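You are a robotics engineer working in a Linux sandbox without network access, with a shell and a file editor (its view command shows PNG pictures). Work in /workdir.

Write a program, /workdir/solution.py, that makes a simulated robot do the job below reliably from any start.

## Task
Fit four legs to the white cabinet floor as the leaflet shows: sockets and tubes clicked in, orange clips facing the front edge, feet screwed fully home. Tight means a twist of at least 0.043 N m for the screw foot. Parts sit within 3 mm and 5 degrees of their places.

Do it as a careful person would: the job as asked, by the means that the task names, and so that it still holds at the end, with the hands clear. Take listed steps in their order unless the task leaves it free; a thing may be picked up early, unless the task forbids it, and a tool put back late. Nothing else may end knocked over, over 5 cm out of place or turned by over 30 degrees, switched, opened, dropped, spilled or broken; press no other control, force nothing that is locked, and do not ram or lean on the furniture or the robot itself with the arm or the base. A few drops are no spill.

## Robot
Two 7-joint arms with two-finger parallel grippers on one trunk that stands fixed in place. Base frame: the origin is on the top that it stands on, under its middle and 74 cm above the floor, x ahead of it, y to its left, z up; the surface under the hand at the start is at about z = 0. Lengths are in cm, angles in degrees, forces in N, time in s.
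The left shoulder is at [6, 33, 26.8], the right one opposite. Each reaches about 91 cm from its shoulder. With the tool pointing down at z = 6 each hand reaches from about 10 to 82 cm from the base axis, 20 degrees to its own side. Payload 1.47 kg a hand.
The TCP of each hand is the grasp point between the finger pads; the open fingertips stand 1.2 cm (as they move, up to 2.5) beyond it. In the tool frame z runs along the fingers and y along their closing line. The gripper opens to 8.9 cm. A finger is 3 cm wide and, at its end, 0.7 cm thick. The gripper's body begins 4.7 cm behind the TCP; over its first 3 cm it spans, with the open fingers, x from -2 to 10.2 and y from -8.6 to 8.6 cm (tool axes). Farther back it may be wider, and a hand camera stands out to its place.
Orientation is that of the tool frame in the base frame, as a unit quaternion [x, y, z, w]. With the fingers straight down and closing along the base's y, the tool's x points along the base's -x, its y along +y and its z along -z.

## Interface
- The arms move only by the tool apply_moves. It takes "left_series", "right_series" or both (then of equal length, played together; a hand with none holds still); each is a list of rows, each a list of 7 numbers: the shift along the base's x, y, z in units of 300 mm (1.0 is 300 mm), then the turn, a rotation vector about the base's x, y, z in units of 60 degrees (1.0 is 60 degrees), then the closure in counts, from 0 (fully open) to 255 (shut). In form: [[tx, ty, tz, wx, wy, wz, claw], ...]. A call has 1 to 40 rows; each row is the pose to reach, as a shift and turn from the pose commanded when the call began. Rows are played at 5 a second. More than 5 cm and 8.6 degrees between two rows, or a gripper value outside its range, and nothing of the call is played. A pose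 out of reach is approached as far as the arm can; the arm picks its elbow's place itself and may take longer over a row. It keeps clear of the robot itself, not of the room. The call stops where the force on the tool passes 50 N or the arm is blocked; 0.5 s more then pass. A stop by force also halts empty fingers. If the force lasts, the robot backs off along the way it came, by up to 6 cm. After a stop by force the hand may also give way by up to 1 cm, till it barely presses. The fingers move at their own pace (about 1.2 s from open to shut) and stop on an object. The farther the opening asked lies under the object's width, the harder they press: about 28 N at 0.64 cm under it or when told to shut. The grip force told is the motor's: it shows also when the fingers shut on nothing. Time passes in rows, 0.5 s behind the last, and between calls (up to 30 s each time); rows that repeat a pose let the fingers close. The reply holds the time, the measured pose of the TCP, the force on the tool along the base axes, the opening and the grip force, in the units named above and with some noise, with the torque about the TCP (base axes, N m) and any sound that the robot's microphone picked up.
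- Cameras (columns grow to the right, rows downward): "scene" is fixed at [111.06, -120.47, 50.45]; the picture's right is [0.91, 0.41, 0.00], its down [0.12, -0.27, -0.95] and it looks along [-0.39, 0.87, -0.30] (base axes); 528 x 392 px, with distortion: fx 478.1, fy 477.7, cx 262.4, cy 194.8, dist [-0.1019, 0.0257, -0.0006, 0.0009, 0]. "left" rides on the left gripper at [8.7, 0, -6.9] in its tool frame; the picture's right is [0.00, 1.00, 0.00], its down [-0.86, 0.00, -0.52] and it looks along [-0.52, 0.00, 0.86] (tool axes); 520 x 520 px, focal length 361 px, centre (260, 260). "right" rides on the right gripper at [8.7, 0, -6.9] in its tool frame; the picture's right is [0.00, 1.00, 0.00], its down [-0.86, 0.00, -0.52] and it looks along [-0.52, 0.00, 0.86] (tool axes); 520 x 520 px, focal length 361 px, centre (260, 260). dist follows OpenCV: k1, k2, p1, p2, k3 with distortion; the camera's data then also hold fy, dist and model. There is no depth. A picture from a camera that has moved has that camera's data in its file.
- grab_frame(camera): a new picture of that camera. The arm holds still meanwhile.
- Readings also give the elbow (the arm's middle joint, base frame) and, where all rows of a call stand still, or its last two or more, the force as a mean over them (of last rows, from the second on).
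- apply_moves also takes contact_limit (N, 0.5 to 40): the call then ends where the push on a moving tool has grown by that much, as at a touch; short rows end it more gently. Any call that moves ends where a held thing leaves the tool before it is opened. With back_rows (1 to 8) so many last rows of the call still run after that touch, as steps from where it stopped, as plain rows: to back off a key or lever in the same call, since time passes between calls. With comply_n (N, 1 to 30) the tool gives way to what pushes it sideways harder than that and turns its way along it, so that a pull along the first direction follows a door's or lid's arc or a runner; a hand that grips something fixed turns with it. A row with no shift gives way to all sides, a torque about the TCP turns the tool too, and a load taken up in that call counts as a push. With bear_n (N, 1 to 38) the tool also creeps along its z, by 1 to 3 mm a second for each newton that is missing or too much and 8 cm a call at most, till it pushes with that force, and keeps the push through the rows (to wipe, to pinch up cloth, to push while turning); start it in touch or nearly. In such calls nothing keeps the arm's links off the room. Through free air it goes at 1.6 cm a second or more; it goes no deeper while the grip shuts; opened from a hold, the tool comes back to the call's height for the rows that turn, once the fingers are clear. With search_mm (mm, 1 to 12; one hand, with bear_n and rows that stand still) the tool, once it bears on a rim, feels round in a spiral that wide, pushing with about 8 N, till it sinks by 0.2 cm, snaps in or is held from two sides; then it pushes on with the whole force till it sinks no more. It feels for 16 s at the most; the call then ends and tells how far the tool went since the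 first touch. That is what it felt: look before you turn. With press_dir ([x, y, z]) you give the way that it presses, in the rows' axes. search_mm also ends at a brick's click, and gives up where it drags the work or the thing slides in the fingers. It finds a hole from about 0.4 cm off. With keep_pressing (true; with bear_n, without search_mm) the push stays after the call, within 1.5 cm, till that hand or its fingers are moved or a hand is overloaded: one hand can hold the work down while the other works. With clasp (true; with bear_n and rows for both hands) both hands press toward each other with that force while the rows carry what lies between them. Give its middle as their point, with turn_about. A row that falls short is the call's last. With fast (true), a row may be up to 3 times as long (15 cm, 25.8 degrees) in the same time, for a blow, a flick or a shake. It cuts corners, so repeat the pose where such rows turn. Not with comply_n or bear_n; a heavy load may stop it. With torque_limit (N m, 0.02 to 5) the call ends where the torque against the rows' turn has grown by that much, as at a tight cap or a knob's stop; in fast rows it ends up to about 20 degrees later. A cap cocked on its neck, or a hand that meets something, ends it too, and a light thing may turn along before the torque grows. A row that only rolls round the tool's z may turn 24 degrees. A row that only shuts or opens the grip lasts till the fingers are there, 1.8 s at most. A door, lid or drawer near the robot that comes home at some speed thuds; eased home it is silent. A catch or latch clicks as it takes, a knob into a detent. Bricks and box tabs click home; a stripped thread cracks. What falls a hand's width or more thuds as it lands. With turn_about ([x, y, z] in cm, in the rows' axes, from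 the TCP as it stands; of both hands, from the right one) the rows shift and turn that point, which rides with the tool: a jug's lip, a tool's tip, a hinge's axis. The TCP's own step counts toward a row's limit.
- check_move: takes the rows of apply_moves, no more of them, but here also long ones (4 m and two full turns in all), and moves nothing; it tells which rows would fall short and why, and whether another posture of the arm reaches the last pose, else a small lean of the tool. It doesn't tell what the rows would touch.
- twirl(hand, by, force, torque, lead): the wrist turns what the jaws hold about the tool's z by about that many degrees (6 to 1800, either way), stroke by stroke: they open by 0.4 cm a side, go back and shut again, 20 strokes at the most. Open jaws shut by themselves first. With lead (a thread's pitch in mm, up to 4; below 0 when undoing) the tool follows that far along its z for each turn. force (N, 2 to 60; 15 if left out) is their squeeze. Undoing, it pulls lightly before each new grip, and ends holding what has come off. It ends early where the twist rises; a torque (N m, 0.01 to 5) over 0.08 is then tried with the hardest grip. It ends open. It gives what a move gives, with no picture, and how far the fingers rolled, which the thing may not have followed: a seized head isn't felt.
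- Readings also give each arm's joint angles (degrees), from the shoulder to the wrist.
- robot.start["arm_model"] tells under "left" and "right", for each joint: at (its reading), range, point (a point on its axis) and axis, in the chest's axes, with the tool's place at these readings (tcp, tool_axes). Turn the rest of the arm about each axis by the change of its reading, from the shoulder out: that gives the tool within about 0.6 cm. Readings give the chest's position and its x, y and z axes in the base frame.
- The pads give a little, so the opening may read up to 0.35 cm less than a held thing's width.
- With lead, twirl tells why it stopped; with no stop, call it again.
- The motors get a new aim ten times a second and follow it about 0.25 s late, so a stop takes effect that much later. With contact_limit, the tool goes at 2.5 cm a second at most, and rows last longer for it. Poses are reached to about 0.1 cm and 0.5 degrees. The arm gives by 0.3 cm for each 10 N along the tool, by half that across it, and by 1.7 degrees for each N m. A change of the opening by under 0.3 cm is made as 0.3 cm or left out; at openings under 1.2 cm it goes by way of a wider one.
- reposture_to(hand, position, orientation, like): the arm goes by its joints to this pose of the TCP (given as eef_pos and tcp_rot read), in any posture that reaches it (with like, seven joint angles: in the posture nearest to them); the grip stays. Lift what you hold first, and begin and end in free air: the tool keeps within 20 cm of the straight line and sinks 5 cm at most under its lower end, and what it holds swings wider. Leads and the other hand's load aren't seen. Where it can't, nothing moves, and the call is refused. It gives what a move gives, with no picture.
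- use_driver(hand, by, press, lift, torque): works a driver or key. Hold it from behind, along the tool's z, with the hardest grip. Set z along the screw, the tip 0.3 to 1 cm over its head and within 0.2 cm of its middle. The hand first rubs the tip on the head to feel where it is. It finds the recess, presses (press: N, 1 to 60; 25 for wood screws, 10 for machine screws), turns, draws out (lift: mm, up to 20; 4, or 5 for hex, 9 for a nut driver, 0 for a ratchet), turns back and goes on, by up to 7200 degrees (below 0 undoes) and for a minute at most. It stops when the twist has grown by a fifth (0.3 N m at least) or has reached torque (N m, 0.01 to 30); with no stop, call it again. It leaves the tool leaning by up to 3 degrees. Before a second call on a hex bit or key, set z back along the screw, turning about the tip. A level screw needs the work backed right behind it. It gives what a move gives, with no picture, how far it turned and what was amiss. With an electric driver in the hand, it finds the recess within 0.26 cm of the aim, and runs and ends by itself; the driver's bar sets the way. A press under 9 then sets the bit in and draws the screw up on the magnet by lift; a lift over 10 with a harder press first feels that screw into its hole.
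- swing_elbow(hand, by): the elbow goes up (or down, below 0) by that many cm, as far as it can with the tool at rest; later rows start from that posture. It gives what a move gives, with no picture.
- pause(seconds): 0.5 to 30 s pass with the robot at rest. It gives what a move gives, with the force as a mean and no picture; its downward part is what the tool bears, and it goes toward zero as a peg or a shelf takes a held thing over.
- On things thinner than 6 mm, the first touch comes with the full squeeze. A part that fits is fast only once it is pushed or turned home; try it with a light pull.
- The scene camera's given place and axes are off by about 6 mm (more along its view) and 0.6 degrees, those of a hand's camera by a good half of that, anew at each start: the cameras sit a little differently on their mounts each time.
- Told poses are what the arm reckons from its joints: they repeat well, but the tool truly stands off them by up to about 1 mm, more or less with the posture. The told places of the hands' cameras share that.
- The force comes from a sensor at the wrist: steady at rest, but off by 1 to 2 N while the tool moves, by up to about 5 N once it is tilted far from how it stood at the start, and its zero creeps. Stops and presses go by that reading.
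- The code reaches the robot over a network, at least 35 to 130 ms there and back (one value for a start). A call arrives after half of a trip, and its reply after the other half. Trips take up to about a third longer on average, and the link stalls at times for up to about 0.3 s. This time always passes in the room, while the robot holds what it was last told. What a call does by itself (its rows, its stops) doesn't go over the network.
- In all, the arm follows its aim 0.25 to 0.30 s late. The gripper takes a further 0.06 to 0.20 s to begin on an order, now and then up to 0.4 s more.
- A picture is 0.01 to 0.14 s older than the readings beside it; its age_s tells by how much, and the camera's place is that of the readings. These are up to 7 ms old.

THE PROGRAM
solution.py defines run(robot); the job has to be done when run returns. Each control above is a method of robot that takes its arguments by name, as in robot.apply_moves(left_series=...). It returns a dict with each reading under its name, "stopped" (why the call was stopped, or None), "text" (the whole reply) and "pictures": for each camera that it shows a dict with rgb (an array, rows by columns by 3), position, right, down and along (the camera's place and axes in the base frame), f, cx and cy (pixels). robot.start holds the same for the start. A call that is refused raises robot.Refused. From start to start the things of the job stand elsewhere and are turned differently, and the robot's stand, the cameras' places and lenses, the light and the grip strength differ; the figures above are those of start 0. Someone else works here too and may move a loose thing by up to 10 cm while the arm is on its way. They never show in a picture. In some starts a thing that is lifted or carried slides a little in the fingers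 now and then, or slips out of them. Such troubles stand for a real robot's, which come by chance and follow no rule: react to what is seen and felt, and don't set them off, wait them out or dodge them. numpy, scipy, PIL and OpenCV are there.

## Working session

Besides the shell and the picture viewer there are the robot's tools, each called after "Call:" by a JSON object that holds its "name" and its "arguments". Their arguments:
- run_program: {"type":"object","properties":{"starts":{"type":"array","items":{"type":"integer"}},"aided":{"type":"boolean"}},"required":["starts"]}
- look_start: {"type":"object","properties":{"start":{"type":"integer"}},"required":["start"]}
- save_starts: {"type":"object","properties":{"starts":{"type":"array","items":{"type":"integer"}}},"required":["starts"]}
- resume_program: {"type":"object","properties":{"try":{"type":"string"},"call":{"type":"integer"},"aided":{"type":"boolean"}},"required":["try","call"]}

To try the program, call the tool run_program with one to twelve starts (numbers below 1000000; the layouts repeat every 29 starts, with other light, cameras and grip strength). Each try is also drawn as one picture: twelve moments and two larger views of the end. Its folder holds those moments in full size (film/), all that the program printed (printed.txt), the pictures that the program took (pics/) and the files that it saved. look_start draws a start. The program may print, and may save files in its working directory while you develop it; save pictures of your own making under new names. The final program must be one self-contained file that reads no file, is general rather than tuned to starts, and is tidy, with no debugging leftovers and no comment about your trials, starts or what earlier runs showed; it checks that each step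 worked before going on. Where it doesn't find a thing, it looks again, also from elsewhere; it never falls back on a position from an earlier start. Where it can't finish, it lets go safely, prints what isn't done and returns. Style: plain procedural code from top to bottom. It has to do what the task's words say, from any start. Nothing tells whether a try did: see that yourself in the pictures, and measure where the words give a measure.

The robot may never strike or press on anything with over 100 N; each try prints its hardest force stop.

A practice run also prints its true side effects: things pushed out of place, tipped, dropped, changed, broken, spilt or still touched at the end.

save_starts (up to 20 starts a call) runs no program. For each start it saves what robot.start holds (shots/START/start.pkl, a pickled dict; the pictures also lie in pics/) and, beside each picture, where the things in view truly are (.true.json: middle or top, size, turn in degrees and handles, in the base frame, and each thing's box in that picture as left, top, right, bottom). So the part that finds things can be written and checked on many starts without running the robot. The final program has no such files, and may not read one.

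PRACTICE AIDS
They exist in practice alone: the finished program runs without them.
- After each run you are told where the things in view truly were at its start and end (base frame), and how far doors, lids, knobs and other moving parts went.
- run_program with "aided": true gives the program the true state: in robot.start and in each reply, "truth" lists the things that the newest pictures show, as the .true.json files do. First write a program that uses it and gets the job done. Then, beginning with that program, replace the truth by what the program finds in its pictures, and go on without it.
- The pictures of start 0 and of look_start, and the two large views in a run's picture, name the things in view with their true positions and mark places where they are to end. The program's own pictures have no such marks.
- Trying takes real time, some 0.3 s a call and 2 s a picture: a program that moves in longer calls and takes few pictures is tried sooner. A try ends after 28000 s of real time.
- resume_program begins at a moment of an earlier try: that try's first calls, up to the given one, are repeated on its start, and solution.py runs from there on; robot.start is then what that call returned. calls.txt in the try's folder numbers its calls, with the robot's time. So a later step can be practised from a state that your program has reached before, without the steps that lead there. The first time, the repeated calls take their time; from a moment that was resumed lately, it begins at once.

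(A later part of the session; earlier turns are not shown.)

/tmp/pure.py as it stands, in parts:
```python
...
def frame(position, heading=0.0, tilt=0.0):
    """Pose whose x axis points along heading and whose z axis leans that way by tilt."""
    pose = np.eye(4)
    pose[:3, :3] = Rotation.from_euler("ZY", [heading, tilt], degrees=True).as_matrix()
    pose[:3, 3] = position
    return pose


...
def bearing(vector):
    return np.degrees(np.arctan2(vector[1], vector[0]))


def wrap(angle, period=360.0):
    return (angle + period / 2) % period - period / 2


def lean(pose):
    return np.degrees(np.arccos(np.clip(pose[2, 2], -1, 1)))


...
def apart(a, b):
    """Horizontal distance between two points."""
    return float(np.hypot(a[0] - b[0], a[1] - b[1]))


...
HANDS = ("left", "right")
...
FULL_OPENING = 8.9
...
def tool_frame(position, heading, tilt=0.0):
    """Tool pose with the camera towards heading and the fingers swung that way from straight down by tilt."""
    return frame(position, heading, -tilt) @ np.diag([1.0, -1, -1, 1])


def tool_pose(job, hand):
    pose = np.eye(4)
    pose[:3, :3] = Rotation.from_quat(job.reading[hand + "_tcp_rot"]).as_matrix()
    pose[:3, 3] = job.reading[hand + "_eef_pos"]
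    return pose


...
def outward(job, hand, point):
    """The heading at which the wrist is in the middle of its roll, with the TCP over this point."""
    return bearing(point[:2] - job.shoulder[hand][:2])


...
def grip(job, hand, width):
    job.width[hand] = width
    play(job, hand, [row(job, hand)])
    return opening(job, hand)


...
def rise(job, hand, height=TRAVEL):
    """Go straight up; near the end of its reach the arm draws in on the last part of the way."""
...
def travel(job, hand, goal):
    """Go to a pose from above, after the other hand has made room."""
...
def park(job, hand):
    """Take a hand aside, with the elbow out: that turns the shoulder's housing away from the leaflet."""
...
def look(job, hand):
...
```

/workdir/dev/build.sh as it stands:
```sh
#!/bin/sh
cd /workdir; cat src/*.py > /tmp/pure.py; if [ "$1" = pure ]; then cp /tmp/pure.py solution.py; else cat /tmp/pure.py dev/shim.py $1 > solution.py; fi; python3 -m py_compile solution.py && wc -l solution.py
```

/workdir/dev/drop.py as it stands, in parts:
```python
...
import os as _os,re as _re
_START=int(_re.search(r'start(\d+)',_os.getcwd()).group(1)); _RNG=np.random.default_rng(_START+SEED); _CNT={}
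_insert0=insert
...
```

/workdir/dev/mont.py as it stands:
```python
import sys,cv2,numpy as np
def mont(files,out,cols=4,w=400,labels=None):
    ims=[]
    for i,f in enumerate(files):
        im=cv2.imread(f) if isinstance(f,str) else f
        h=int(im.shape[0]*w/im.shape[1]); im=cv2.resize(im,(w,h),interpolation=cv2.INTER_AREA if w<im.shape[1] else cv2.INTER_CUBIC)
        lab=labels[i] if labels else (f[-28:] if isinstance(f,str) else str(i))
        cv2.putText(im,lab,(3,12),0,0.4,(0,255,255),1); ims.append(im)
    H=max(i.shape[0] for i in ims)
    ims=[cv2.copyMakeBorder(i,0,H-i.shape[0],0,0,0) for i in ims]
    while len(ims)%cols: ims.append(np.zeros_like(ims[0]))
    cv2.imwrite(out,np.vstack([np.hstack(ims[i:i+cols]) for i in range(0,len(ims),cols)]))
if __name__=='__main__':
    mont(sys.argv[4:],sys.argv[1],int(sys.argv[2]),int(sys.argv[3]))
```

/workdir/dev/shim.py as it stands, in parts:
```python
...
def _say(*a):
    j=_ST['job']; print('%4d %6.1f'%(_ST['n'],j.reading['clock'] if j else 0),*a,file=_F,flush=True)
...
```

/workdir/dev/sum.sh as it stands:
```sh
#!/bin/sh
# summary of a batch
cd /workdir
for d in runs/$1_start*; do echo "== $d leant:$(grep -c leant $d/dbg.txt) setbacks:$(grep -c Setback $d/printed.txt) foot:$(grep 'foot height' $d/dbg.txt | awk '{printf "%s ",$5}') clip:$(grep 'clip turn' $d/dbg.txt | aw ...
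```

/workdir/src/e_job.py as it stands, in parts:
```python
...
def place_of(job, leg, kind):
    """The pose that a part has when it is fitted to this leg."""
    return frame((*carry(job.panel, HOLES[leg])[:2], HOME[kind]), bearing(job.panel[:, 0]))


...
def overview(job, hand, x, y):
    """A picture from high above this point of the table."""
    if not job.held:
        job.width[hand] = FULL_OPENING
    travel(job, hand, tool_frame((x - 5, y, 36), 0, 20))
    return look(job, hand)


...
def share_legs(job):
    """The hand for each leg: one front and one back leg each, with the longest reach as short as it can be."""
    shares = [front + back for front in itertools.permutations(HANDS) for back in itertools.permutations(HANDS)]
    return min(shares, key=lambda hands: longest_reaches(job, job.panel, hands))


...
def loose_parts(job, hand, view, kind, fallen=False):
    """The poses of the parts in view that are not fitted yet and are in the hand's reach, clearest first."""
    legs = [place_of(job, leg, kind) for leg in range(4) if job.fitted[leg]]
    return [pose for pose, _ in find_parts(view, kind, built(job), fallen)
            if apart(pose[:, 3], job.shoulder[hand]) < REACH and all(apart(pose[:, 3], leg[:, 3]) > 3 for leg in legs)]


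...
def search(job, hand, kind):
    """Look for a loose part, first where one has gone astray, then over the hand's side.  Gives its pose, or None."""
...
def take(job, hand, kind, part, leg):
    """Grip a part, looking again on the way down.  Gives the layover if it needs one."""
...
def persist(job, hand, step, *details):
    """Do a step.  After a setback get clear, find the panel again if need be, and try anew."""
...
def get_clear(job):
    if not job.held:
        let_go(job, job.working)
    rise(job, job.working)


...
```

Call:
{"name": "run_program", "arguments": {"starts": [30,31,33,34,35,37,39,40,41,42,56,57], "aided": true}}

```text
start 30: the program ran to its end; ended at 861 s after 552 calls; force stops 0; side effects: none; picture: runs/025_start30/film.png
truly, at the start (base frame, cm): cabinet floor panel middle [49.8, -8.1, 0.9], turned 92.0 degrees; toe kick clip middle [63.6, -39.0, 2.9], turned -168.0 degrees; toe kick clip middle [67.2, 32.8, 2.9], turned 27.0 degrees; leg socket middle [57.1, -45.7, 3.2], turned 102.0 degrees; leg tube middle [49.8, -47.3, 4.7], turned 102.0 degrees; screw foot middle [42.3, -49.0, 2.9], turned 102.0 degrees; leg socket middle [61.9, 26.0, 3.2], turned 117.0 degrees; leg tube middle [55.2, 22.7, 4.7], turned 117.0 degrees; screw foot middle [48.3, 19.2, 2.9], turned 117.0 degrees; leg socket middle [55.2, -37.1, 3.2], turned 102.0 degrees; leg tube middle [47.9, -38.7, 4.7], turned 102.0 degrees; screw foot middle [40.4, -40.4, 2.9], turned 102.0 degrees; leg socket middle [57.9, 33.9, 3.2], turned 117.0 degrees; leg tube middle [51.2, 30.5, 4.7], turned 117.0 degrees; screw foot middle [44.4, 27.0, 2.9], turned 117.0 degrees; leg leaflet middle [23.1, 0.5, 13.3], turned 93.0 degrees
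truly, at the end (base frame, cm): cabinet floor panel middle [49.2, -8.0, 0.9], turned 92.0 degrees; toe kick clip middle [59.0, -21.7, 5.7], turned 92.0 degrees; toe kick clip middle [58.0, 6.3, 5.7], turned 93.0 degrees; leg socket middle [58.2, -21.7, 2.8], turned 122.0 degrees; leg tube middle [58.2, -21.7, 6.6], turned 133.0 degrees; screw foot middle [58.2, -21.7, 9.8], turned 142.0 degrees; leg socket middle [57.2, 6.3, 2.8], turned 96.0 degrees; leg tube middle [57.2, 6.3, 6.6], turned 102.0 degrees; screw foot middle [40.2, 5.7, 9.8], turned 165.0 degrees; leg socket middle [41.2, -22.3, 2.8], turned 124.0 degrees; leg tube middle [41.3, -22.3, 6.6], turned 126.0 degrees; screw foot middle [41.3, -22.3, 9.8], turned 134.0 degrees; leg socket middle [40.2, 5.7, 2.8], turned 76.0 degrees; leg tube middle [40.2, 5.7, 6.6], turned 80.0 degrees; screw foot middle [57.2, 6.3, 9.8], turned 103.0 degrees; left leg board middle [52.2, -42.3, 1.1], turned 102.0 degrees
Leg 1 (front): done.
Leg 2 (front): done.
Leg 3 (back): done.
Leg 4 (back): done.

start 31: the program ran to its end; ended at 873 s after 536 calls; force stops 0; side effects: none; picture: runs/025_start31/film.png
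truly, at the start (base frame, cm): cabinet floor panel middle [54.9, -20.1, 0.9], turned 88.0 degrees; toe kick clip middle [64.8, -56.7, 2.9], turned 166.0 degrees; toe kick clip middle [64.8, 12.7, 2.9], turned 1.0 degrees; leg socket middle [56.0, -59.8, 3.2], turned 76.0 degrees; leg tube middle [48.8, -58.0, 4.7], turned 76.0 degrees; screw foot middle [41.3, -56.1, 2.9], turned 76.0 degrees; leg socket middle [57.1, 8.8, 3.2], turned 91.0 degrees; leg tube middle [49.6, 8.7, 4.7], turned 91.0 degrees; screw foot middle [41.9, 8.5, 2.9], turned 91.0 degrees; leg socket middle [58.2, -51.3, 3.2], turned 76.0 degrees; leg tube middle [50.9, -49.5, 4.7], turned 76.0 degrees; screw foot middle [43.4, -47.6, 2.9], turned 76.0 degrees; leg socket middle [56.9, 17.6, 3.2], turned 91.0 degrees; leg tube middle [49.4, 17.5, 4.7], turned 91.0 degrees; screw foot middle [41.7, 17.3, 2.9], turned 91.0 degrees; left leg board middle [53.2, -54.6, 1.1], turned 76.0 degrees
truly, at the end (base frame, cm): cabinet floor panel middle [52.7, -17.6, 0.9], turned 88.0 degrees; toe kick clip middle [61.4, -32.0, 5.7], turned 87.0 degrees; toe kick clip middle [62.6, -4.0, 5.7], turned 89.0 degrees; leg socket middle [43.6, -31.2, 2.8], turned 105.0 degrees; leg tube middle [60.6, -32.0, 6.6], turned 105.0 degrees; screw foot middle [60.6, -32.0, 9.8], turned 109.0 degrees; leg socket middle [44.8, -3.3, 2.8], turned 71.0 degrees; leg tube middle [44.8, -3.3, 6.6], turned 78.0 degrees; screw foot middle [44.8, -3.3, 9.8], turned 89.0 degrees; leg socket middle [60.6, -32.0, 2.8], turned 94.0 degrees; leg tube middle [43.6, -31.2, 6.6], turned 97.0 degrees; screw foot middle [43.6, -31.2, 9.8], turned 98.0 degrees; leg socket middle [61.8, -4.0, 2.8], turned 71.0 degrees; leg tube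 middle [61.8, -4.0, 6.6], turned 77.0 degrees; screw foot middle [61.8, -4.0, 9.8], turned 89.0 degrees; left leg board middle [53.2, -54.6, 1.1], turned 76.0 degrees
Leg 1 (front): done.
Leg 2 (front): done.
Leg 3 (back): done.
Leg 4 (back): done.

start 33: the program ran to its end; ended at 1019 s after 630 calls; force stops 0; side effects: none; picture: runs/025_start33/film.png
truly, at the start (base frame, cm): cabinet floor panel middle [53.2, -7.0, 0.9], turned 98.0 degrees; toe kick clip middle [67.3, -44.2, 2.9], turned 174.0 degrees; toe kick clip middle [67.8, 26.9, 2.9], turned 2.0 degrees; leg socket middle [59.1, -48.5, 3.2], turned 84.0 degrees; leg tube middle [51.6, -47.7, 4.7], turned 84.0 degrees; screw foot middle [43.9, -46.9, 2.9], turned 84.0 degrees; leg socket middle [60.2, 22.9, 3.2], turned 92.0 degrees; leg tube middle [52.7, 22.7, 4.7], turned 92.0 degrees; screw foot middle [45.0, 22.4, 2.9], turned 92.0 degrees; leg socket middle [60.0, -39.7, 3.2], turned 84.0 degrees; leg tube middle [52.5, -39.0, 4.7], turned 84.0 degrees; screw foot middle [39.7, -37.8, 2.5], turned -100.0 degrees; leg socket middle [59.8, 31.7, 3.2], turned 92.0 degrees; leg tube middle [52.4, 31.5, 4.7], turned 92.0 degrees; screw foot middle [39.6, 31.8, 2.5], turned 48.0 degrees; leg leaflet middle [23.3, -6.1, 13.3], turned 91.0 degrees
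truly, at the end (base frame, cm): cabinet floor panel middle [52.6, -6.9, 0.9], turned 98.0 degrees; toe kick clip middle [63.6, -19.5, 5.7], turned 99.0 degrees; toe kick clip middle [59.9, 8.2, 5.7], turned 98.0 degrees; leg socket middle [62.9, -19.6, 2.8], turned 114.0 degrees; leg tube middle [46.0, -21.9, 6.6], turned 116.0 degrees; screw foot middle [62.9, -19.6, 9.8], turned 118.0 degrees; leg socket middle [42.3, 5.8, 2.8], turned 65.0 degrees; leg tube middle [59.1, 8.1, 6.6], turned 79.0 degrees; screw foot middle [59.1, 8.1, 9.8], turned 80.0 degrees; leg socket middle [46.0, -21.9, 2.8], turned 112.0 degrees; leg tube middle [62.9, -19.6, 6.6], turned 104.0 degrees; screw foot middle [46.0, -21.9, 9.8], turned -78.0 degrees; leg socket middle [59.1, 8.1, 2.8], turned 68.0 degrees; leg tube middle [42.3, 5.8, 6.6], turned 56.0 degrees; screw foot middle [42.3, 5.8, 9.8], turned 26.0 degrees; teal crew t-shirt middle [22.8, -51.3, 4.4], its own corners (two of the hem, then the upper outer ends) [[32.2, -50.5, 0.3], [21.8, -53.2, 0.2], [30.9, -38.4, 1.2], [29.7, -57.2, 0.1]], the middle of its top edge [11.8, -48.1, 0.4], 12% lying open
Leg 1 (front): done.
Leg 2 (front): done.
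Leg 3 (back): done.
Leg 4 (back): done.

start 34: the program ran to its end; ended at 848 s after 529 calls; force stops 0; side effects: none; picture: runs/025_start34/film.png
truly, at the start (base frame, cm): cabinet floor panel middle [57.1, -9.2, 0.9], turned 94.0 degrees; toe kick clip middle [66.6, -43.2, 2.9], turned 171.0 degrees; toe kick clip middle [69.3, 25.4, 2.9], turned 3.0 degrees; leg socket middle [58.1, -47.0, 3.2], turned 81.0 degrees; leg tube middle [50.7, -45.9, 4.7], turned 81.0 degrees; screw foot middle [43.1, -44.7, 2.9], turned 81.0 degrees; leg socket middle [61.7, 21.2, 3.2], turned 93.0 degrees; leg tube middle [54.3, 20.8, 4.7], turned 93.0 degrees; screw foot middle [46.6, 20.4, 2.9], turned 93.0 degrees; leg socket middle [59.5, -38.3, 3.2], turned 81.0 degrees; leg tube middle [52.0, -37.2, 4.7], turned 81.0 degrees; screw foot middle [38.8, -35.4, 2.5], turned 148.0 degrees; leg socket middle [61.2, 30.0, 3.2], turned 93.0 degrees; leg tube middle [53.8, 29.6, 4.7], turned 93.0 degrees; screw foot middle [46.1, 29.1, 2.9], turned 93.0 degrees; leg leaflet middle [23.0, 2.5, 13.3], turned 79.0 degrees
truly, at the end (base frame, cm): cabinet floor panel middle [56.4, -9.1, 0.9], turned 94.0 degrees; toe kick clip middle [66.6, -22.4, 5.7], turned 94.0 degrees; toe kick clip middle [64.7, 5.6, 5.7], turned 95.0 degrees; leg socket middle [65.9, -22.5, 2.8], turned 105.0 degrees; leg tube middle [65.9, -22.5, 6.6], turned 106.0 degrees; screw foot middle [48.9, -23.6, 9.8], turned 113.0 degrees; leg socket middle [63.9, 5.5, 2.8], turned 80.0 degrees; leg tube middle [46.9, 4.3, 6.6], turned 72.0 degrees; screw foot middle [46.9, 4.3, 9.8], turned 80.0 degrees; leg socket middle [48.9, -23.6, 2.8], turned 99.0 degrees; leg tube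 middle [48.9, -23.6, 6.6], turned 98.0 degrees; screw foot middle [65.9, -22.5, 9.8], turned 160.0 degrees; leg socket middle [46.9, 4.3, 2.8], turned 63.0 degrees; leg tube middle [63.9, 5.5, 6.6], turned 72.0 degrees; screw foot middle [63.9, 5.5, 9.8], turned 80.0 degrees; teal crew t-shirt middle [22.8, -51.3, 4.4], its own corners (two of the hem, then the upper outer ends) [[32.2, -50.5, 0.3], [21.8, -53.2, 0.2], [30.9, -38.4, 1.2], [29.7, -57.2, 0.1]], the middle of its top edge [11.8, -48.1, 0.4], 12% lying open
Leg 1 (front): done.
Leg 2 (front): done.
Leg 3 (back): done.
Leg 4 (back): done.

start 35: the program ran to its end; ended at 837 s after 545 calls; force stops 0; side effects: none; picture: runs/025_start35/film.png
truly, at the start (base frame, cm): cabinet floor panel middle [49.7, -4.9, 0.9], turned 89.0 degrees; toe kick clip middle [61.5, -36.2, 2.9], turned -177.0 degrees; toe kick clip middle [62.6, 26.0, 2.9], turned 0.0 degrees; leg socket middle [54.0, -41.7, 3.2], turned 93.0 degrees; leg tube middle [46.5, -42.1, 4.7], turned 93.0 degrees; screw foot middle [35.4, -47.8, 2.5], turned -6.0 degrees; leg socket middle [54.8, 22.3, 3.2], turned 90.0 degrees; leg tube middle [47.3, 22.3, 4.7], turned 90.0 degrees; screw foot middle [39.6, 22.2, 2.9], turned 90.0 degrees; leg socket middle [53.6, -32.9, 3.2], turned 93.0 degrees; leg tube middle [46.1, -33.3, 4.7], turned 93.0 degrees; screw foot middle [38.4, -33.6, 2.9], turned 93.0 degrees; leg socket middle [54.8, 31.1, 3.2], turned 90.0 degrees; leg tube middle [47.3, 31.1, 4.7], turned 90.0 degrees; screw foot middle [39.6, 31.0, 2.9], turned 90.0 degrees; leg leaflet middle [22.0, 3.1, 13.3], turned 85.0 degrees
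truly, at the end (base frame, cm): cabinet floor panel middle [49.0, -4.8, 0.9], turned 89.0 degrees; toe kick clip middle [58.1, -19.0, 5.7], turned 86.0 degrees; toe kick clip middle [58.6, 9.0, 5.7], turned 90.0 degrees; leg socket middle [57.3, -18.9, 2.8], turned 116.0 degrees; leg tube middle [40.3, -18.6, 6.6], turned 127.0 degrees; screw foot middle [57.3, -18.9, 9.8], turned 33.0 degrees; leg socket middle [40.8, 9.4, 2.8], turned 71.0 degrees; leg tube middle [40.8, 9.4, 6.6], turned 70.0 degrees; screw foot middle [57.8, 9.1, 9.8], turned 82.0 degrees; leg socket middle [40.3, -18.6, 2.8], turned 115.0 degrees; leg tube middle [57.3, -18.9, 6.6], turned 110.0 degrees; screw foot middle [40.3, -18.6, 9.8], turned 115.0 degrees; leg socket middle [57.8, 9.1, 2.8], turned 70.0 degrees; leg tube middle [57.8, 9.1, 6.6], turned 67.0 degrees; screw foot middle [40.8, 9.4, 9.8], turned 59.0 degrees; left leg board middle [49.7, -37.5, 1.1], turned 93.0 degrees
Leg 1 (front): done.
Leg 2 (front): done.
Leg 3 (back): done.
Leg 4 (back): done.

start 37: the program ran to its end; ended at 865 s after 559 calls; force stops 0; side effects: none; picture: runs/025_start37/film.png
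truly, at the start (base frame, cm): cabinet floor panel middle [57.3, -4.9, 0.9], turned 91.0 degrees; toe kick clip middle [64.7, -47.0, 2.9], turned 162.0 degrees; toe kick clip middle [70.7, 25.3, 2.9], turned 2.0 degrees; leg socket middle [55.7, -49.5, 3.2], turned 72.0 degrees; leg tube middle [48.5, -47.2, 4.7], turned 72.0 degrees; screw foot middle [41.2, -44.8, 2.9], turned 72.0 degrees; leg socket middle [63.1, 21.3, 3.2], turned 92.0 degrees; leg tube middle [55.6, 21.0, 4.7], turned 92.0 degrees; screw foot middle [47.9, 20.7, 2.9], turned 92.0 degrees; leg socket middle [58.4, -41.1, 3.2], turned 72.0 degrees; leg tube middle [51.3, -38.8, 4.7], turned 72.0 degrees; screw foot middle [43.9, -36.4, 2.9], turned 72.0 degrees; leg socket middle [62.7, 30.1, 3.2], turned 92.0 degrees; leg tube middle [55.3, 29.8, 4.7], turned 92.0 degrees; screw foot middle [39.3, 32.9, 2.5], turned -87.0 degrees; leg leaflet middle [24.9, 0.8, 13.3], turned 102.0 degrees
truly, at the end (base frame, cm): cabinet floor panel middle [56.6, -4.9, 0.9], turned 91.0 degrees; toe kick clip middle [66.1, -18.6, 5.7], turned 93.0 degrees; toe kick clip middle [65.4, 9.3, 5.7], turned 90.0 degrees; leg socket middle [48.4, -19.0, 2.8], turned 109.0 degrees; leg tube middle [48.4, -19.0, 6.6], turned 108.0 degrees; screw foot middle [48.4, -19.0, 9.8], turned 113.0 degrees; leg socket middle [47.7, 8.9, 2.8], turned 74.0 degrees; leg tube middle [47.7, 8.9, 6.6], turned 75.0 degrees; screw foot middle [64.7, 9.3, 9.8], turned 80.0 degrees; leg socket middle [65.4, -18.7, 2.8], turned 93.0 degrees; leg tube middle [65.4, -18.7, 6.6], turned 92.0 degrees; screw foot middle [65.4, -18.7, 9.8], turned 92.0 degrees; leg socket middle [64.7, 9.3, 2.8], turned 72.0 degrees; leg tube middle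 [64.7, 9.3, 6.6], turned 72.0 degrees; screw foot middle [47.7, 8.9, 9.8], turned -116.0 degrees; left leg board middle [53.2, -44.0, 1.1], turned 72.0 degrees
Leg 1 (front): done.
Leg 2 (front): done.
Leg 3 (back): done.
Leg 4 (back): done.

start 39: the program ran to its end; ended at 861 s after 542 calls; force stops 0; side effects: none; picture: runs/025_start39/film.png
truly, at the start (base frame, cm): cabinet floor panel middle [52.9, -7.8, 0.9], turned 88.0 degrees; toe kick clip middle [70.4, -40.6, 2.9], turned -177.0 degrees; toe kick clip middle [67.6, 22.1, 2.9], turned -7.0 degrees; leg socket middle [62.8, -46.0, 3.2], turned 93.0 degrees; leg tube middle [55.3, -46.4, 4.7], turned 93.0 degrees; screw foot middle [47.6, -46.7, 2.9], turned 93.0 degrees; leg socket middle [59.4, 19.5, 3.2], turned 83.0 degrees; leg tube middle [51.9, 20.4, 4.7], turned 83.0 degrees; screw foot middle [38.9, 20.4, 2.5], turned -165.0 degrees; leg socket middle [62.4, -37.3, 3.2], turned 93.0 degrees; leg tube middle [54.9, -37.6, 4.7], turned 93.0 degrees; screw foot middle [41.9, -34.2, 2.5], turned 79.0 degrees; leg socket middle [60.5, 28.2, 3.2], turned 83.0 degrees; leg tube middle [53.0, 29.1, 4.7], turned 83.0 degrees; screw foot middle [45.4, 30.1, 2.9], turned 83.0 degrees; leg leaflet middle [24.4, -10.6, 13.3], turned 98.0 degrees
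truly, at the end (base frame, cm): cabinet floor panel middle [52.1, -7.8, 0.9], turned 88.0 degrees; toe kick clip middle [60.8, -22.1, 5.7], turned 88.0 degrees; toe kick clip middle [61.8, 6.0, 5.7], turned 89.0 degrees; leg socket middle [43.2, -21.5, 2.8], turned 121.0 degrees; leg tube middle [43.2, -21.5, 6.6], turned 124.0 degrees; screw foot middle [60.2, -22.0, 9.8], turned 122.0 degrees; leg socket middle [44.1, 6.5, 2.8], turned 62.0 degrees; leg tube middle [44.1, 6.5, 6.6], turned 63.0 degrees; screw foot middle [44.1, 6.5, 9.8], turned -174.0 degrees; leg socket middle [60.1, -22.0, 2.8], turned 108.0 degrees; leg tube middle [60.2, -22.0, 6.6], turned 109.0 degrees; screw foot middle [43.2, -21.5, 9.8], turned 97.0 degrees; leg socket middle [61.0, 6.0, 2.8], turned 62.0 degrees; leg tube middle [61.1, 6.0, 6.6], turned 61.0 degrees; screw foot middle [61.1, 6.0, 9.8], turned 69.0 degrees; teal crew t-shirt middle [22.8, -51.3, 4.4], its own corners (two of the hem, then the upper outer ends) [[32.2, -50.5, 0.3], [21.8, -53.2, 0.2], [30.9, -38.4, 1.2], [29.7, -57.2, 0.1]], the middle of its top edge [11.8, -48.1, 0.4], 12% lying open
Leg 1 (front): done.
Leg 2 (front): done.
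Leg 3 (back): done.
Leg 4 (back): done.

start 40: the program ran to its end; ended at 858 s after 540 calls; force stops 0; side effects: none; picture: runs/025_start40/film.png
truly, at the start (base frame, cm): cabinet floor panel middle [51.4, -7.2, 0.9], turned 88.0 degrees; toe kick clip middle [65.9, -36.7, 2.9], turned -160.0 degrees; toe kick clip middle [69.5, 26.7, 2.9], turned -4.0 degrees; leg socket middle [60.3, -44.2, 3.2], turned 110.0 degrees; leg tube middle [53.3, -46.8, 4.7], turned 110.0 degrees; screw foot middle [46.1, -49.4, 2.9], turned 110.0 degrees; leg socket middle [61.5, 23.5, 3.2], turned 86.0 degrees; leg tube middle [54.0, 24.0, 4.7], turned 86.0 degrees; screw foot middle [41.0, 22.7, 2.5], turned 119.0 degrees; leg socket middle [57.3, -35.9, 3.2], turned 110.0 degrees; leg tube middle [50.3, -38.5, 4.7], turned 110.0 degrees; screw foot middle [43.0, -41.1, 2.9], turned 110.0 degrees; leg socket middle [62.0, 32.3, 3.2], turned 86.0 degrees; leg tube middle [54.6, 32.8, 4.7], turned 86.0 degrees; screw foot middle [46.9, 33.3, 2.9], turned 86.0 degrees; left leg board middle [55.1, -41.4, 1.1], turned 110.0 degrees
truly, at the end (base frame, cm): cabinet floor panel middle [50.6, -7.1, 0.9], turned 88.0 degrees; toe kick clip middle [59.4, -21.4, 5.7], turned 88.0 degrees; toe kick clip middle [60.3, 6.6, 5.7], turned 88.0 degrees; leg socket middle [58.6, -21.4, 2.8], turned 134.0 degrees; leg tube middle [58.6, -21.4, 6.6], turned 138.0 degrees; screw foot middle [58.6, -21.4, 9.8], turned 150.0 degrees; leg socket middle [59.6, 6.6, 2.8], turned 69.0 degrees; leg tube middle [59.6, 6.6, 6.6], turned 70.0 degrees; screw foot middle [42.6, 7.1, 9.8], turned 104.0 degrees; leg socket middle [41.6, -20.8, 2.8], turned 130.0 degrees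; leg tube middle [41.6, -20.8, 6.6], turned 134.0 degrees; screw foot middle [41.6, -20.8, 9.8], turned 140.0 degrees; leg socket middle [42.6, 7.2, 2.8], turned 51.0 degrees; leg tube middle [42.6, 7.2, 6.6], turned 51.0 degrees; screw foot middle [59.6, 6.6, 9.8], turned 59.0 degrees; teal crew t-shirt middle [22.8, -51.3, 4.4], its own corners (two of the hem, then the upper outer ends) [[32.2, -50.5, 0.3], [21.8, -53.2, 0.2], [30.9, -38.4, 1.2], [29.7, -57.2, 0.1]], the middle of its top edge [11.8, -48.1, 0.4], 12% lying open
Leg 1 (front): done.
Leg 2 (front): done.
Leg 3 (back): done.
Leg 4 (back): done.

start 41: the program ran to its end; ended at 878 s after 548 calls; force stops 0; side effects: none; picture: runs/025_start41/film.png
truly, at the start (base frame, cm): cabinet floor panel middle [51.4, -13.0, 0.9], turned 92.0 degrees; toe kick clip middle [69.2, -45.7, 2.9], turned -171.0 degrees; toe kick clip middle [71.0, 20.3, 2.9], turned 1.0 degrees; leg socket middle [62.3, -52.0, 3.2], turned 99.0 degrees; leg tube middle [54.9, -53.2, 4.7], turned 99.0 degrees; screw foot middle [42.0, -53.3, 2.5], turned 19.0 degrees; leg socket middle [63.3, 16.5, 3.2], turned 91.0 degrees; leg tube middle [55.8, 16.4, 4.7], turned 91.0 degrees; screw foot middle [43.3, 13.3, 2.5], turned 146.0 degrees; leg socket middle [60.9, -43.3, 3.2], turned 99.0 degrees; leg tube middle [53.5, -44.5, 4.7], turned 99.0 degrees; screw foot middle [45.9, -45.8, 2.9], turned 99.0 degrees; leg socket middle [63.2, 25.3, 3.2], turned 91.0 degrees; leg tube middle [55.7, 25.2, 4.7], turned 91.0 degrees; screw foot middle [48.0, 25.1, 2.9], turned 91.0 degrees; leg leaflet middle [22.2, -3.8, 13.3], turned 89.0 degrees
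truly, at the end (base frame, cm): cabinet floor panel middle [50.6, -12.8, 0.9], turned 91.0 degrees; toe kick clip middle [60.1, -26.6, 5.7], turned 92.0 degrees; toe kick clip middle [59.5, 1.4, 5.7], turned 90.0 degrees; leg socket middle [59.4, -26.6, 2.8], turned 124.0 degrees; leg tube middle [59.4, -26.6, 6.6], turned 127.0 degrees; screw foot middle [59.4, -26.6, 9.8], turned 57.0 degrees; leg socket middle [58.8, 1.4, 2.8], turned 75.0 degrees; leg tube middle [41.8, 1.0, 6.6], turned 66.0 degrees; screw foot middle [41.8, 1.0, 9.8], turned 134.0 degrees; leg socket middle [42.4, -27.0, 2.8], turned 117.0 degrees; leg tube middle [42.4, -27.0, 6.6], turned 122.0 degrees; screw foot middle [42.4, -27.0, 9.8], turned 132.0 degrees; leg socket middle [41.8, 1.0, 2.8], turned 57.0 degrees; leg tube middle [58.8, 1.4, 6.6], turned 68.0 degrees; screw foot middle [58.8, 1.4, 9.8], turned 69.0 degrees; teal crew t-shirt middle [22.8, -56.3, 4.4], its own corners (two of the hem, then the upper outer ends) [[32.2, -55.5, 0.3], [21.8, -58.2, 0.2], [30.9, -43.4, 1.2], [29.7, -62.2, 0.1]], the middle of its top edge [11.8, -53.1, 0.4], 12% lying open
Leg 1 (front): done.
Leg 2 (front): done.
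Leg 3 (back): done.
Leg 4 (back): done.

start 42: the program ran to its end; ended at 859 s after 531 calls; force stops 0; side effects: none; picture: runs/025_start42/film.png
truly, at the start (base frame, cm): cabinet floor panel middle [54.4, -5.9, 0.9], turned 86.0 degrees; toe kick clip middle [67.9, -39.7, 2.9], turned -175.0 degrees; toe kick clip middle [70.4, 24.4, 2.9], turned -3.0 degrees; leg socket middle [60.5, -45.4, 3.2], turned 95.0 degrees; leg tube middle [53.0, -46.0, 4.7], turned 95.0 degrees; screw foot middle [45.4, -46.6, 2.9], turned 95.0 degrees; leg socket middle [62.4, 21.2, 3.2], turned 87.0 degrees; leg tube middle [54.9, 21.6, 4.7], turned 87.0 degrees; screw foot middle [47.2, 22.1, 2.9], turned 87.0 degrees; leg socket middle [59.8, -36.6, 3.2], turned 95.0 degrees; leg tube middle [52.3, -37.2, 4.7], turned 95.0 degrees; screw foot middle [39.6, -36.6, 2.5], turned 122.0 degrees; leg socket middle [62.9, 30.0, 3.2], turned 87.0 degrees; leg tube middle [55.4, 30.4, 4.7], turned 87.0 degrees; screw foot middle [47.7, 30.9, 2.9], turned 87.0 degrees; leg leaflet middle [24.1, 1.0, 13.3], turned 81.0 degrees
truly, at the end (base frame, cm): cabinet floor panel middle [53.8, -6.0, 0.9], turned 86.0 degrees; toe kick clip middle [62.3, -20.5, 5.7], turned 87.0 degrees; toe kick clip middle [63.9, 7.5, 5.7], turned 88.0 degrees; leg socket middle [61.5, -20.5, 2.8], turned 119.0 degrees; leg tube middle [44.5, -19.4, 6.6], turned 128.0 degrees; screw foot middle [44.6, -19.4, 9.8], turned 134.0 degrees; leg socket middle [46.2, 8.5, 2.8], turned 68.0 degrees; leg tube middle [46.2, 8.5, 6.6], turned 68.0 degrees; screw foot middle [46.2, 8.5, 9.8], turned 76.0 degrees; leg socket middle [44.5, -19.4, 2.8], turned 118.0 degrees; leg tube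 middle [61.5, -20.5, 6.6], turned 112.0 degrees; screw foot middle [61.6, -20.5, 9.8], turned 142.0 degrees; leg socket middle [63.2, 7.5, 2.8], turned 66.0 degrees; leg tube middle [63.2, 7.5, 6.6], turned 66.0 degrees; screw foot middle [63.2, 7.5, 9.8], turned 71.0 degrees; teal crew t-shirt middle [22.8, -51.3, 4.4], its own corners (two of the hem, then the upper outer ends) [[32.2, -50.5, 0.3], [21.8, -53.2, 0.2], [30.9, -38.4, 1.2], [29.7, -57.2, 0.1]], the middle of its top edge [11.8, -48.1, 0.4], 12% lying open
Leg 1 (front): done.
Leg 2 (front): done.
Leg 3 (back): done.
Leg 4 (back): done.

start 56: the program ran to its end; ended at 943 s after 587 calls; force stops 0; side effects: none; picture: runs/025_start56/film.png
truly, at the start (base frame, cm): cabinet floor panel middle [51.0, -7.6, 0.9], turned 89.0 degrees; toe kick clip middle [64.6, -41.4, 2.9], turned -172.0 degrees; toe kick clip middle [69.4, 25.6, 2.9], turned -8.0 degrees; leg socket middle [57.6, -47.5, 3.2], turned 98.0 degrees; leg tube middle [50.2, -48.5, 4.7], turned 98.0 degrees; screw foot middle [42.5, -49.6, 2.9], turned 98.0 degrees; leg socket middle [61.1, 23.1, 3.2], turned 82.0 degrees; leg tube middle [53.7, 24.1, 4.7], turned 82.0 degrees; screw foot middle [40.6, 24.1, 2.5], turned -75.0 degrees; leg socket middle [56.4, -38.8, 3.2], turned 98.0 degrees; leg tube middle [49.0, -39.8, 4.7], turned 98.0 degrees; screw foot middle [41.3, -40.9, 2.9], turned 98.0 degrees; leg socket middle [62.4, 31.8, 3.2], turned 82.0 degrees; leg tube middle [54.9, 32.9, 4.7], turned 82.0 degrees; screw foot middle [47.3, 33.9, 2.9], turned 82.0 degrees; leg leaflet middle [23.8, -2.5, 13.3], turned 88.0 degrees
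truly, at the end (base frame, cm): cabinet floor panel middle [50.4, -7.5, 0.9], turned 89.0 degrees; toe kick clip middle [59.3, -21.7, 5.7], turned 89.0 degrees; toe kick clip middle [59.9, 6.3, 5.7], turned 89.0 degrees; leg socket middle [58.5, -21.7, 2.8], turned 125.0 degrees; leg tube middle [58.5, -21.7, 6.6], turned 129.0 degrees; screw foot middle [41.5, -21.3, 9.8], turned 145.0 degrees; leg socket middle [59.2, 6.2, 2.8], turned 66.0 degrees; leg tube middle [59.2, 6.3, 6.6], turned 65.0 degrees; screw foot middle [42.2, 6.7, 9.8], turned -94.0 degrees; leg socket middle [41.5, -21.3, 2.8], turned 122.0 degrees; leg tube middle [41.5, -21.3, 6.6], turned 124.0 degrees; screw foot middle [58.5, -21.7, 9.8], turned 128.0 degrees; leg socket middle [42.2, 6.7, 2.8], turned 116.0 degrees; leg tube middle [42.2, 6.7, 6.6], turned 39.0 degrees; screw foot middle [59.2, 6.3, 9.8], turned 57.0 degrees; left leg board middle [53.0, -43.7, 1.1], turned 98.0 degrees
Leg 1 (front): done.
Leg 2 (front): done.
Leg 3 (back): done.
Leg 4 (back): done.

start 57: the program ran to its end; ended at 887 s after 538 calls; force stops 0; side effects: none; picture: runs/025_start57/film.png
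truly, at the start (base frame, cm): cabinet floor panel middle [52.4, -9.4, 0.9], turned 82.0 degrees; toe kick clip middle [69.1, -43.1, 2.9], turned -178.0 degrees; toe kick clip middle [70.1, 29.8, 2.9], turned 7.0 degrees; leg socket middle [61.4, -48.4, 3.2], turned 92.0 degrees; leg tube middle [53.9, -48.6, 4.7], turned 92.0 degrees; screw foot middle [40.4, -50.2, 2.5], turned 27.0 degrees; leg socket middle [62.9, 25.1, 3.2], turned 97.0 degrees; leg tube middle [55.4, 24.1, 4.7], turned 97.0 degrees; screw foot middle [47.8, 23.2, 2.9], turned 97.0 degrees; leg socket middle [61.2, -39.6, 3.2], turned 92.0 degrees; leg tube middle [53.7, -39.8, 4.7], turned 92.0 degrees; screw foot middle [46.0, -40.0, 2.9], turned 92.0 degrees; leg socket middle [61.7, 33.8, 3.2], turned 97.0 degrees; leg tube middle [54.3, 32.9, 4.7], turned 97.0 degrees; screw foot middle [46.6, 31.9, 2.9], turned 97.0 degrees; leg leaflet middle [21.7, -7.6, 13.3], turned 86.0 degrees
truly, at the end (base frame, cm): cabinet floor panel middle [51.6, -9.3, 0.9], turned 82.0 degrees; toe kick clip middle [58.7, -24.4, 5.7], turned 83.0 degrees; toe kick clip middle [62.6, 3.4, 5.7], turned 82.0 degrees; leg socket middle [58.0, -24.3, 2.8], turned 115.0 degrees; leg tube middle [41.2, -21.9, 6.6], turned 125.0 degrees; screw foot middle [58.0, -24.3, 9.8], turned 73.0 degrees; leg socket middle [45.1, 5.8, 2.8], turned 70.0 degrees; leg tube middle [45.1, 5.8, 6.6], turned 71.0 degrees; screw foot middle [45.1, 5.8, 9.8], turned 78.0 degrees; leg socket middle [41.2, -21.9, 2.8], turned 116.0 degrees; leg tube middle [58.0, -24.3, 6.6], turned 108.0 degrees; screw foot middle [41.2, -21.9, 9.8], turned 127.0 degrees; leg socket middle [61.9, 3.4, 2.8], turned 69.0 degrees; leg tube middle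 [61.9, 3.4, 6.6], turned 70.0 degrees; screw foot middle [61.9, 3.4, 9.8], turned 80.0 degrees; teal crew t-shirt middle [22.8, -51.3, 4.4], its own corners (two of the hem, then the upper outer ends) [[32.2, -50.5, 0.3], [21.8, -53.2, 0.2], [30.9, -38.4, 1.2], [29.7, -57.2, 0.1]], the middle of its top edge [11.8, -48.1, 0.4], 12% lying open
Leg 1 (front): done.
Leg 2 (front): done.
Leg 3 (back): done.
Leg 4 (back): done.
```

```bash
cd /workdir; dev/sum.sh 025; grep -h Setback runs/025_*/printed.txt | sort | uniq -c; for s in 33 56; do grep -n '!!' runs/025_start$s/dbg.txt | cut -c1-200; done
```

```text
== runs/025_start30 leant:0 setbacks:0 foot:9.74 9.72 9.79 9.82  clip:1.1/1.0 0.8/1.0 -0.4/0.0 0.5/1.0 
== runs/025_start31 leant:0 setbacks:0 foot:9.74 9.78 9.76 9.62  clip:1.4/1.0 0.9/0.0 1.1/1.0 -0.1/-1.0 
== runs/025_start33 leant:0 setbacks:0 foot:9.78 9.75 9.79 9.83  clip:1.3/1.0 1.0/1.0 1.4/1.0 0.0/0.0 
== runs/025_start34 leant:0 setbacks:0 foot:9.73 9.81 9.62 9.71  clip:0.9/1.0 1.0/1.0 -0.3/0.0 0.9/1.0 
== runs/025_start35 leant:0 setbacks:0 foot:9.74 9.74 9.75 9.80  clip:0.7/1.0 1.5/1.0 -2.3/-3.0 0.8/1.0 
== runs/025_start37 leant:0 setbacks:0 foot:9.77 9.75 9.72 9.77  clip:1.6/2.0 4.9/5.0 1.2/2.0 1.5/2.0 -1.1/-1.0 
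== runs/025_start39 leant:0 setbacks:0 foot:9.67 9.73 9.72 9.76  clip:1.0/1.0 0.9/1.0 0.3/0.0 0.7/1.0 
== runs/025_start40 leant:0 setbacks:0 foot:9.71 9.77 9.76 9.87  clip:0.7/1.0 1.1/1.0 0.5/0.0 0.1/0.0 
== runs/025_start41 leant:0 setbacks:0 foot:9.72 9.73 9.88 9.79  clip:1.0/1.0 0.9/1.0 0.5/1.0 -0.9/-1.0 
== runs/025_start42 leant:0 setbacks:0 foot:9.71 9.75 9.76 9.81  clip:1.0/1.0 1.2/1.0 0.5/1.0 1.2/2.0 
== runs/025_start56 leant:0 setbacks:0 foot:9.77 9.76 9.75 9.75  clip:0.8/0.0 1.4/1.0 0.5/0.0 0.7/0.0 
== runs/025_start57 leant:0 setbacks:0 foot:9.71 9.70 9.73 9.78  clip:1.1/1.0 0.6/1.0 0.9/1.0 -0.0/0.0 
```

```bash
cd /workdir; cat dev/off.py; cat > /tmp/x.py <<'EOF'
import os as _os,re as _re
_START=int(_re.search(r'start(\d+)',_os.getcwd()).group(1)); _RNG=np.random.default_rng(_START)
def assemble(job):
    _ST['job']=job
    for hand in HANDS: park(job,hand)
    for hand in HANDS: persist(job,hand,calibrate)
    job.hand_for=share_legs(job)
    for hand in HANDS:
      for k in range(2):
        try:
            leg=job.hand_for.index(hand)
            view=overview(job,hand,55,job.shoulder[hand][1]-8)
            P=loose_parts(job,hand,view,'tube'); job.astray=None
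            take(job,hand,'tube',P[0],leg)
            T=tool_pose(job,hand); P=place_of(job,leg,'tube')[:3,3]; u=_RNG.uniform(0.3,1.0)
            q=T[:3,3]*(1-u)+P*u; q[2]=14
            travel(job,hand,tool_frame(q,outward(job,hand,q),_RNG.uniform(-12,12)))
            grip(job,hand,FULL_OPENING); job.held=None
            job.reading.update(job.robot.pause(seconds=3))
            view=overview(job,hand,*q[:2])
            L=[p for p in loose_parts(job,hand,view,'tube',True) if lean(p)>10]
            if not L: _say('none'); continue
            p=min(L,key=lambda p:apart(p[:,3],q))
            for sgn in (1,-1):
                ax=sgn*p[:3,2]; mid=outward(job,hand,p[:,3])
                h=mid+np.clip(wrap(bearing(ax)-mid),-150,150)
                cam=p[:3,3]+ax*12.5; pos=cam-8.7*frame((0,0,0),h)[:3,0]; pos[2]=p[2,3]+8
                travel(job,hand,tool_frame(pos,h))
                v=look(job,hand); _LOG[-1]['end']=p[:3,3]+4.2*ax; _LOG[-1]['part']=p
                rise(job,hand)
        except Setback as e:
            _say('setback',e); get_clear(job)
def report(job): pass
EOF
dev/build.sh /tmp/x.py
```

```text
import pickle,sys,cv2,numpy as np,glob,time
sys.path.insert(0,'/workdir/dev')
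from mont import mont
for _f in sorted(glob.glob('/workdir/src/[a-c]_*.py')): exec(compile(open(_f).read(),_f,'exec'))
np.set_printoptions(precision=2,suppress=True,linewidth=170)
def toolpose(e):
    h=e['h']; T=np.eye(4); T[:3,:3]=Rotation.from_quat(e['r'][h+'_tcp_rot']).as_matrix(); T[:3,3]=e['r'][h+'_eef_pos']; return T
NOM=np.eye(4); NOM[:3,:3]=Rotation.from_euler("ZX",[90,-31.14],degrees=True).as_matrix(); NOM[:3,3]=[8.66,0,-6.96]
def mk(e,mount=NOM,white=(225,225,225)):
    return make_view(e['pic'],toolpose(e),e['r'][e['h']+'_opening'],mount,white)
def tpanel(e):
    P=[t for t in e['truth'] if 'panel' in t['name']]
    return frame((*P[0]['centre'][:2],1.8),P[0]['yaw']-90) if P else None
def draw(view,found=(),k=2,fingers=True):
    im=cv2.resize(np.clip(view.rgb[:,:,::-1]**0.75*225,0,255).astype(np.uint8),None,fx=k,fy=k,interpolation=cv2.INTER_CUBIC)
    for pts,slope,off,dis in found:
        for q,o,d in zip(project(view,pts),off,dis):
            cv2.circle(im,tuple(np.round(((q+.5)*k-.5)*16).astype(int)),14,(0,255,0) if abs(o)<1.2 and d>.5 else (0,0,255) if d>.5 else (255,0,255),-1,cv2.LINE_AA,4)
    if fingers:
        for f in view.fingers: cv2.polylines(im,[np.round(hull(view,f)[1]*k).astype(np.int32)],True,(255,255,0),1)
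    return im

KN={'socket':'leg socket','tube':'leg tube','clip':'toe kick clip','foot':'screw foot'}
def tparts(e,kind):
    out=[]
    for t in e['truth']:
        if t['name']==KN[kind]:
            p=frame(t['centre'],t.get('yaw',0)-90,0)
            if kind=='clip': p[:3,3]-=0.75*p[:3,0]
            out.append((p,t.get('tilt',0)))
    return out
def calib(n):
    L=pickle.load(open(f'/workdir/runs/013_start{n}/log.pkl','rb')); out={}
    for h in ('left','right'):
        E=[e for e in L if e['h']==h][1:]; v=mk(E[0]); P=find_panel(v)
        w=np.percentile(sample(v.rgb,project(v,carry(P,box(np.linspace(-12,9,8),np.linspace(-17,17,12),(0,))))),75,axis=0)*225
        out[h]=(solve_mount([mk(e,NOM,w) for e in E],NOM,P)[0],w)
    return out
def crop(view,found,ctr,half=70,k=4):
    im=draw(view,found,k); q=(project(view,ctr)*k).astype(int); h=half*k
    im=cv2.copyMakeBorder(im,2*h,2*h,2*h,2*h,0); return im[q[1]+h:q[1]+3*h,q[0]+h:q[0]+3*h].copy()
1353 solution.py
```

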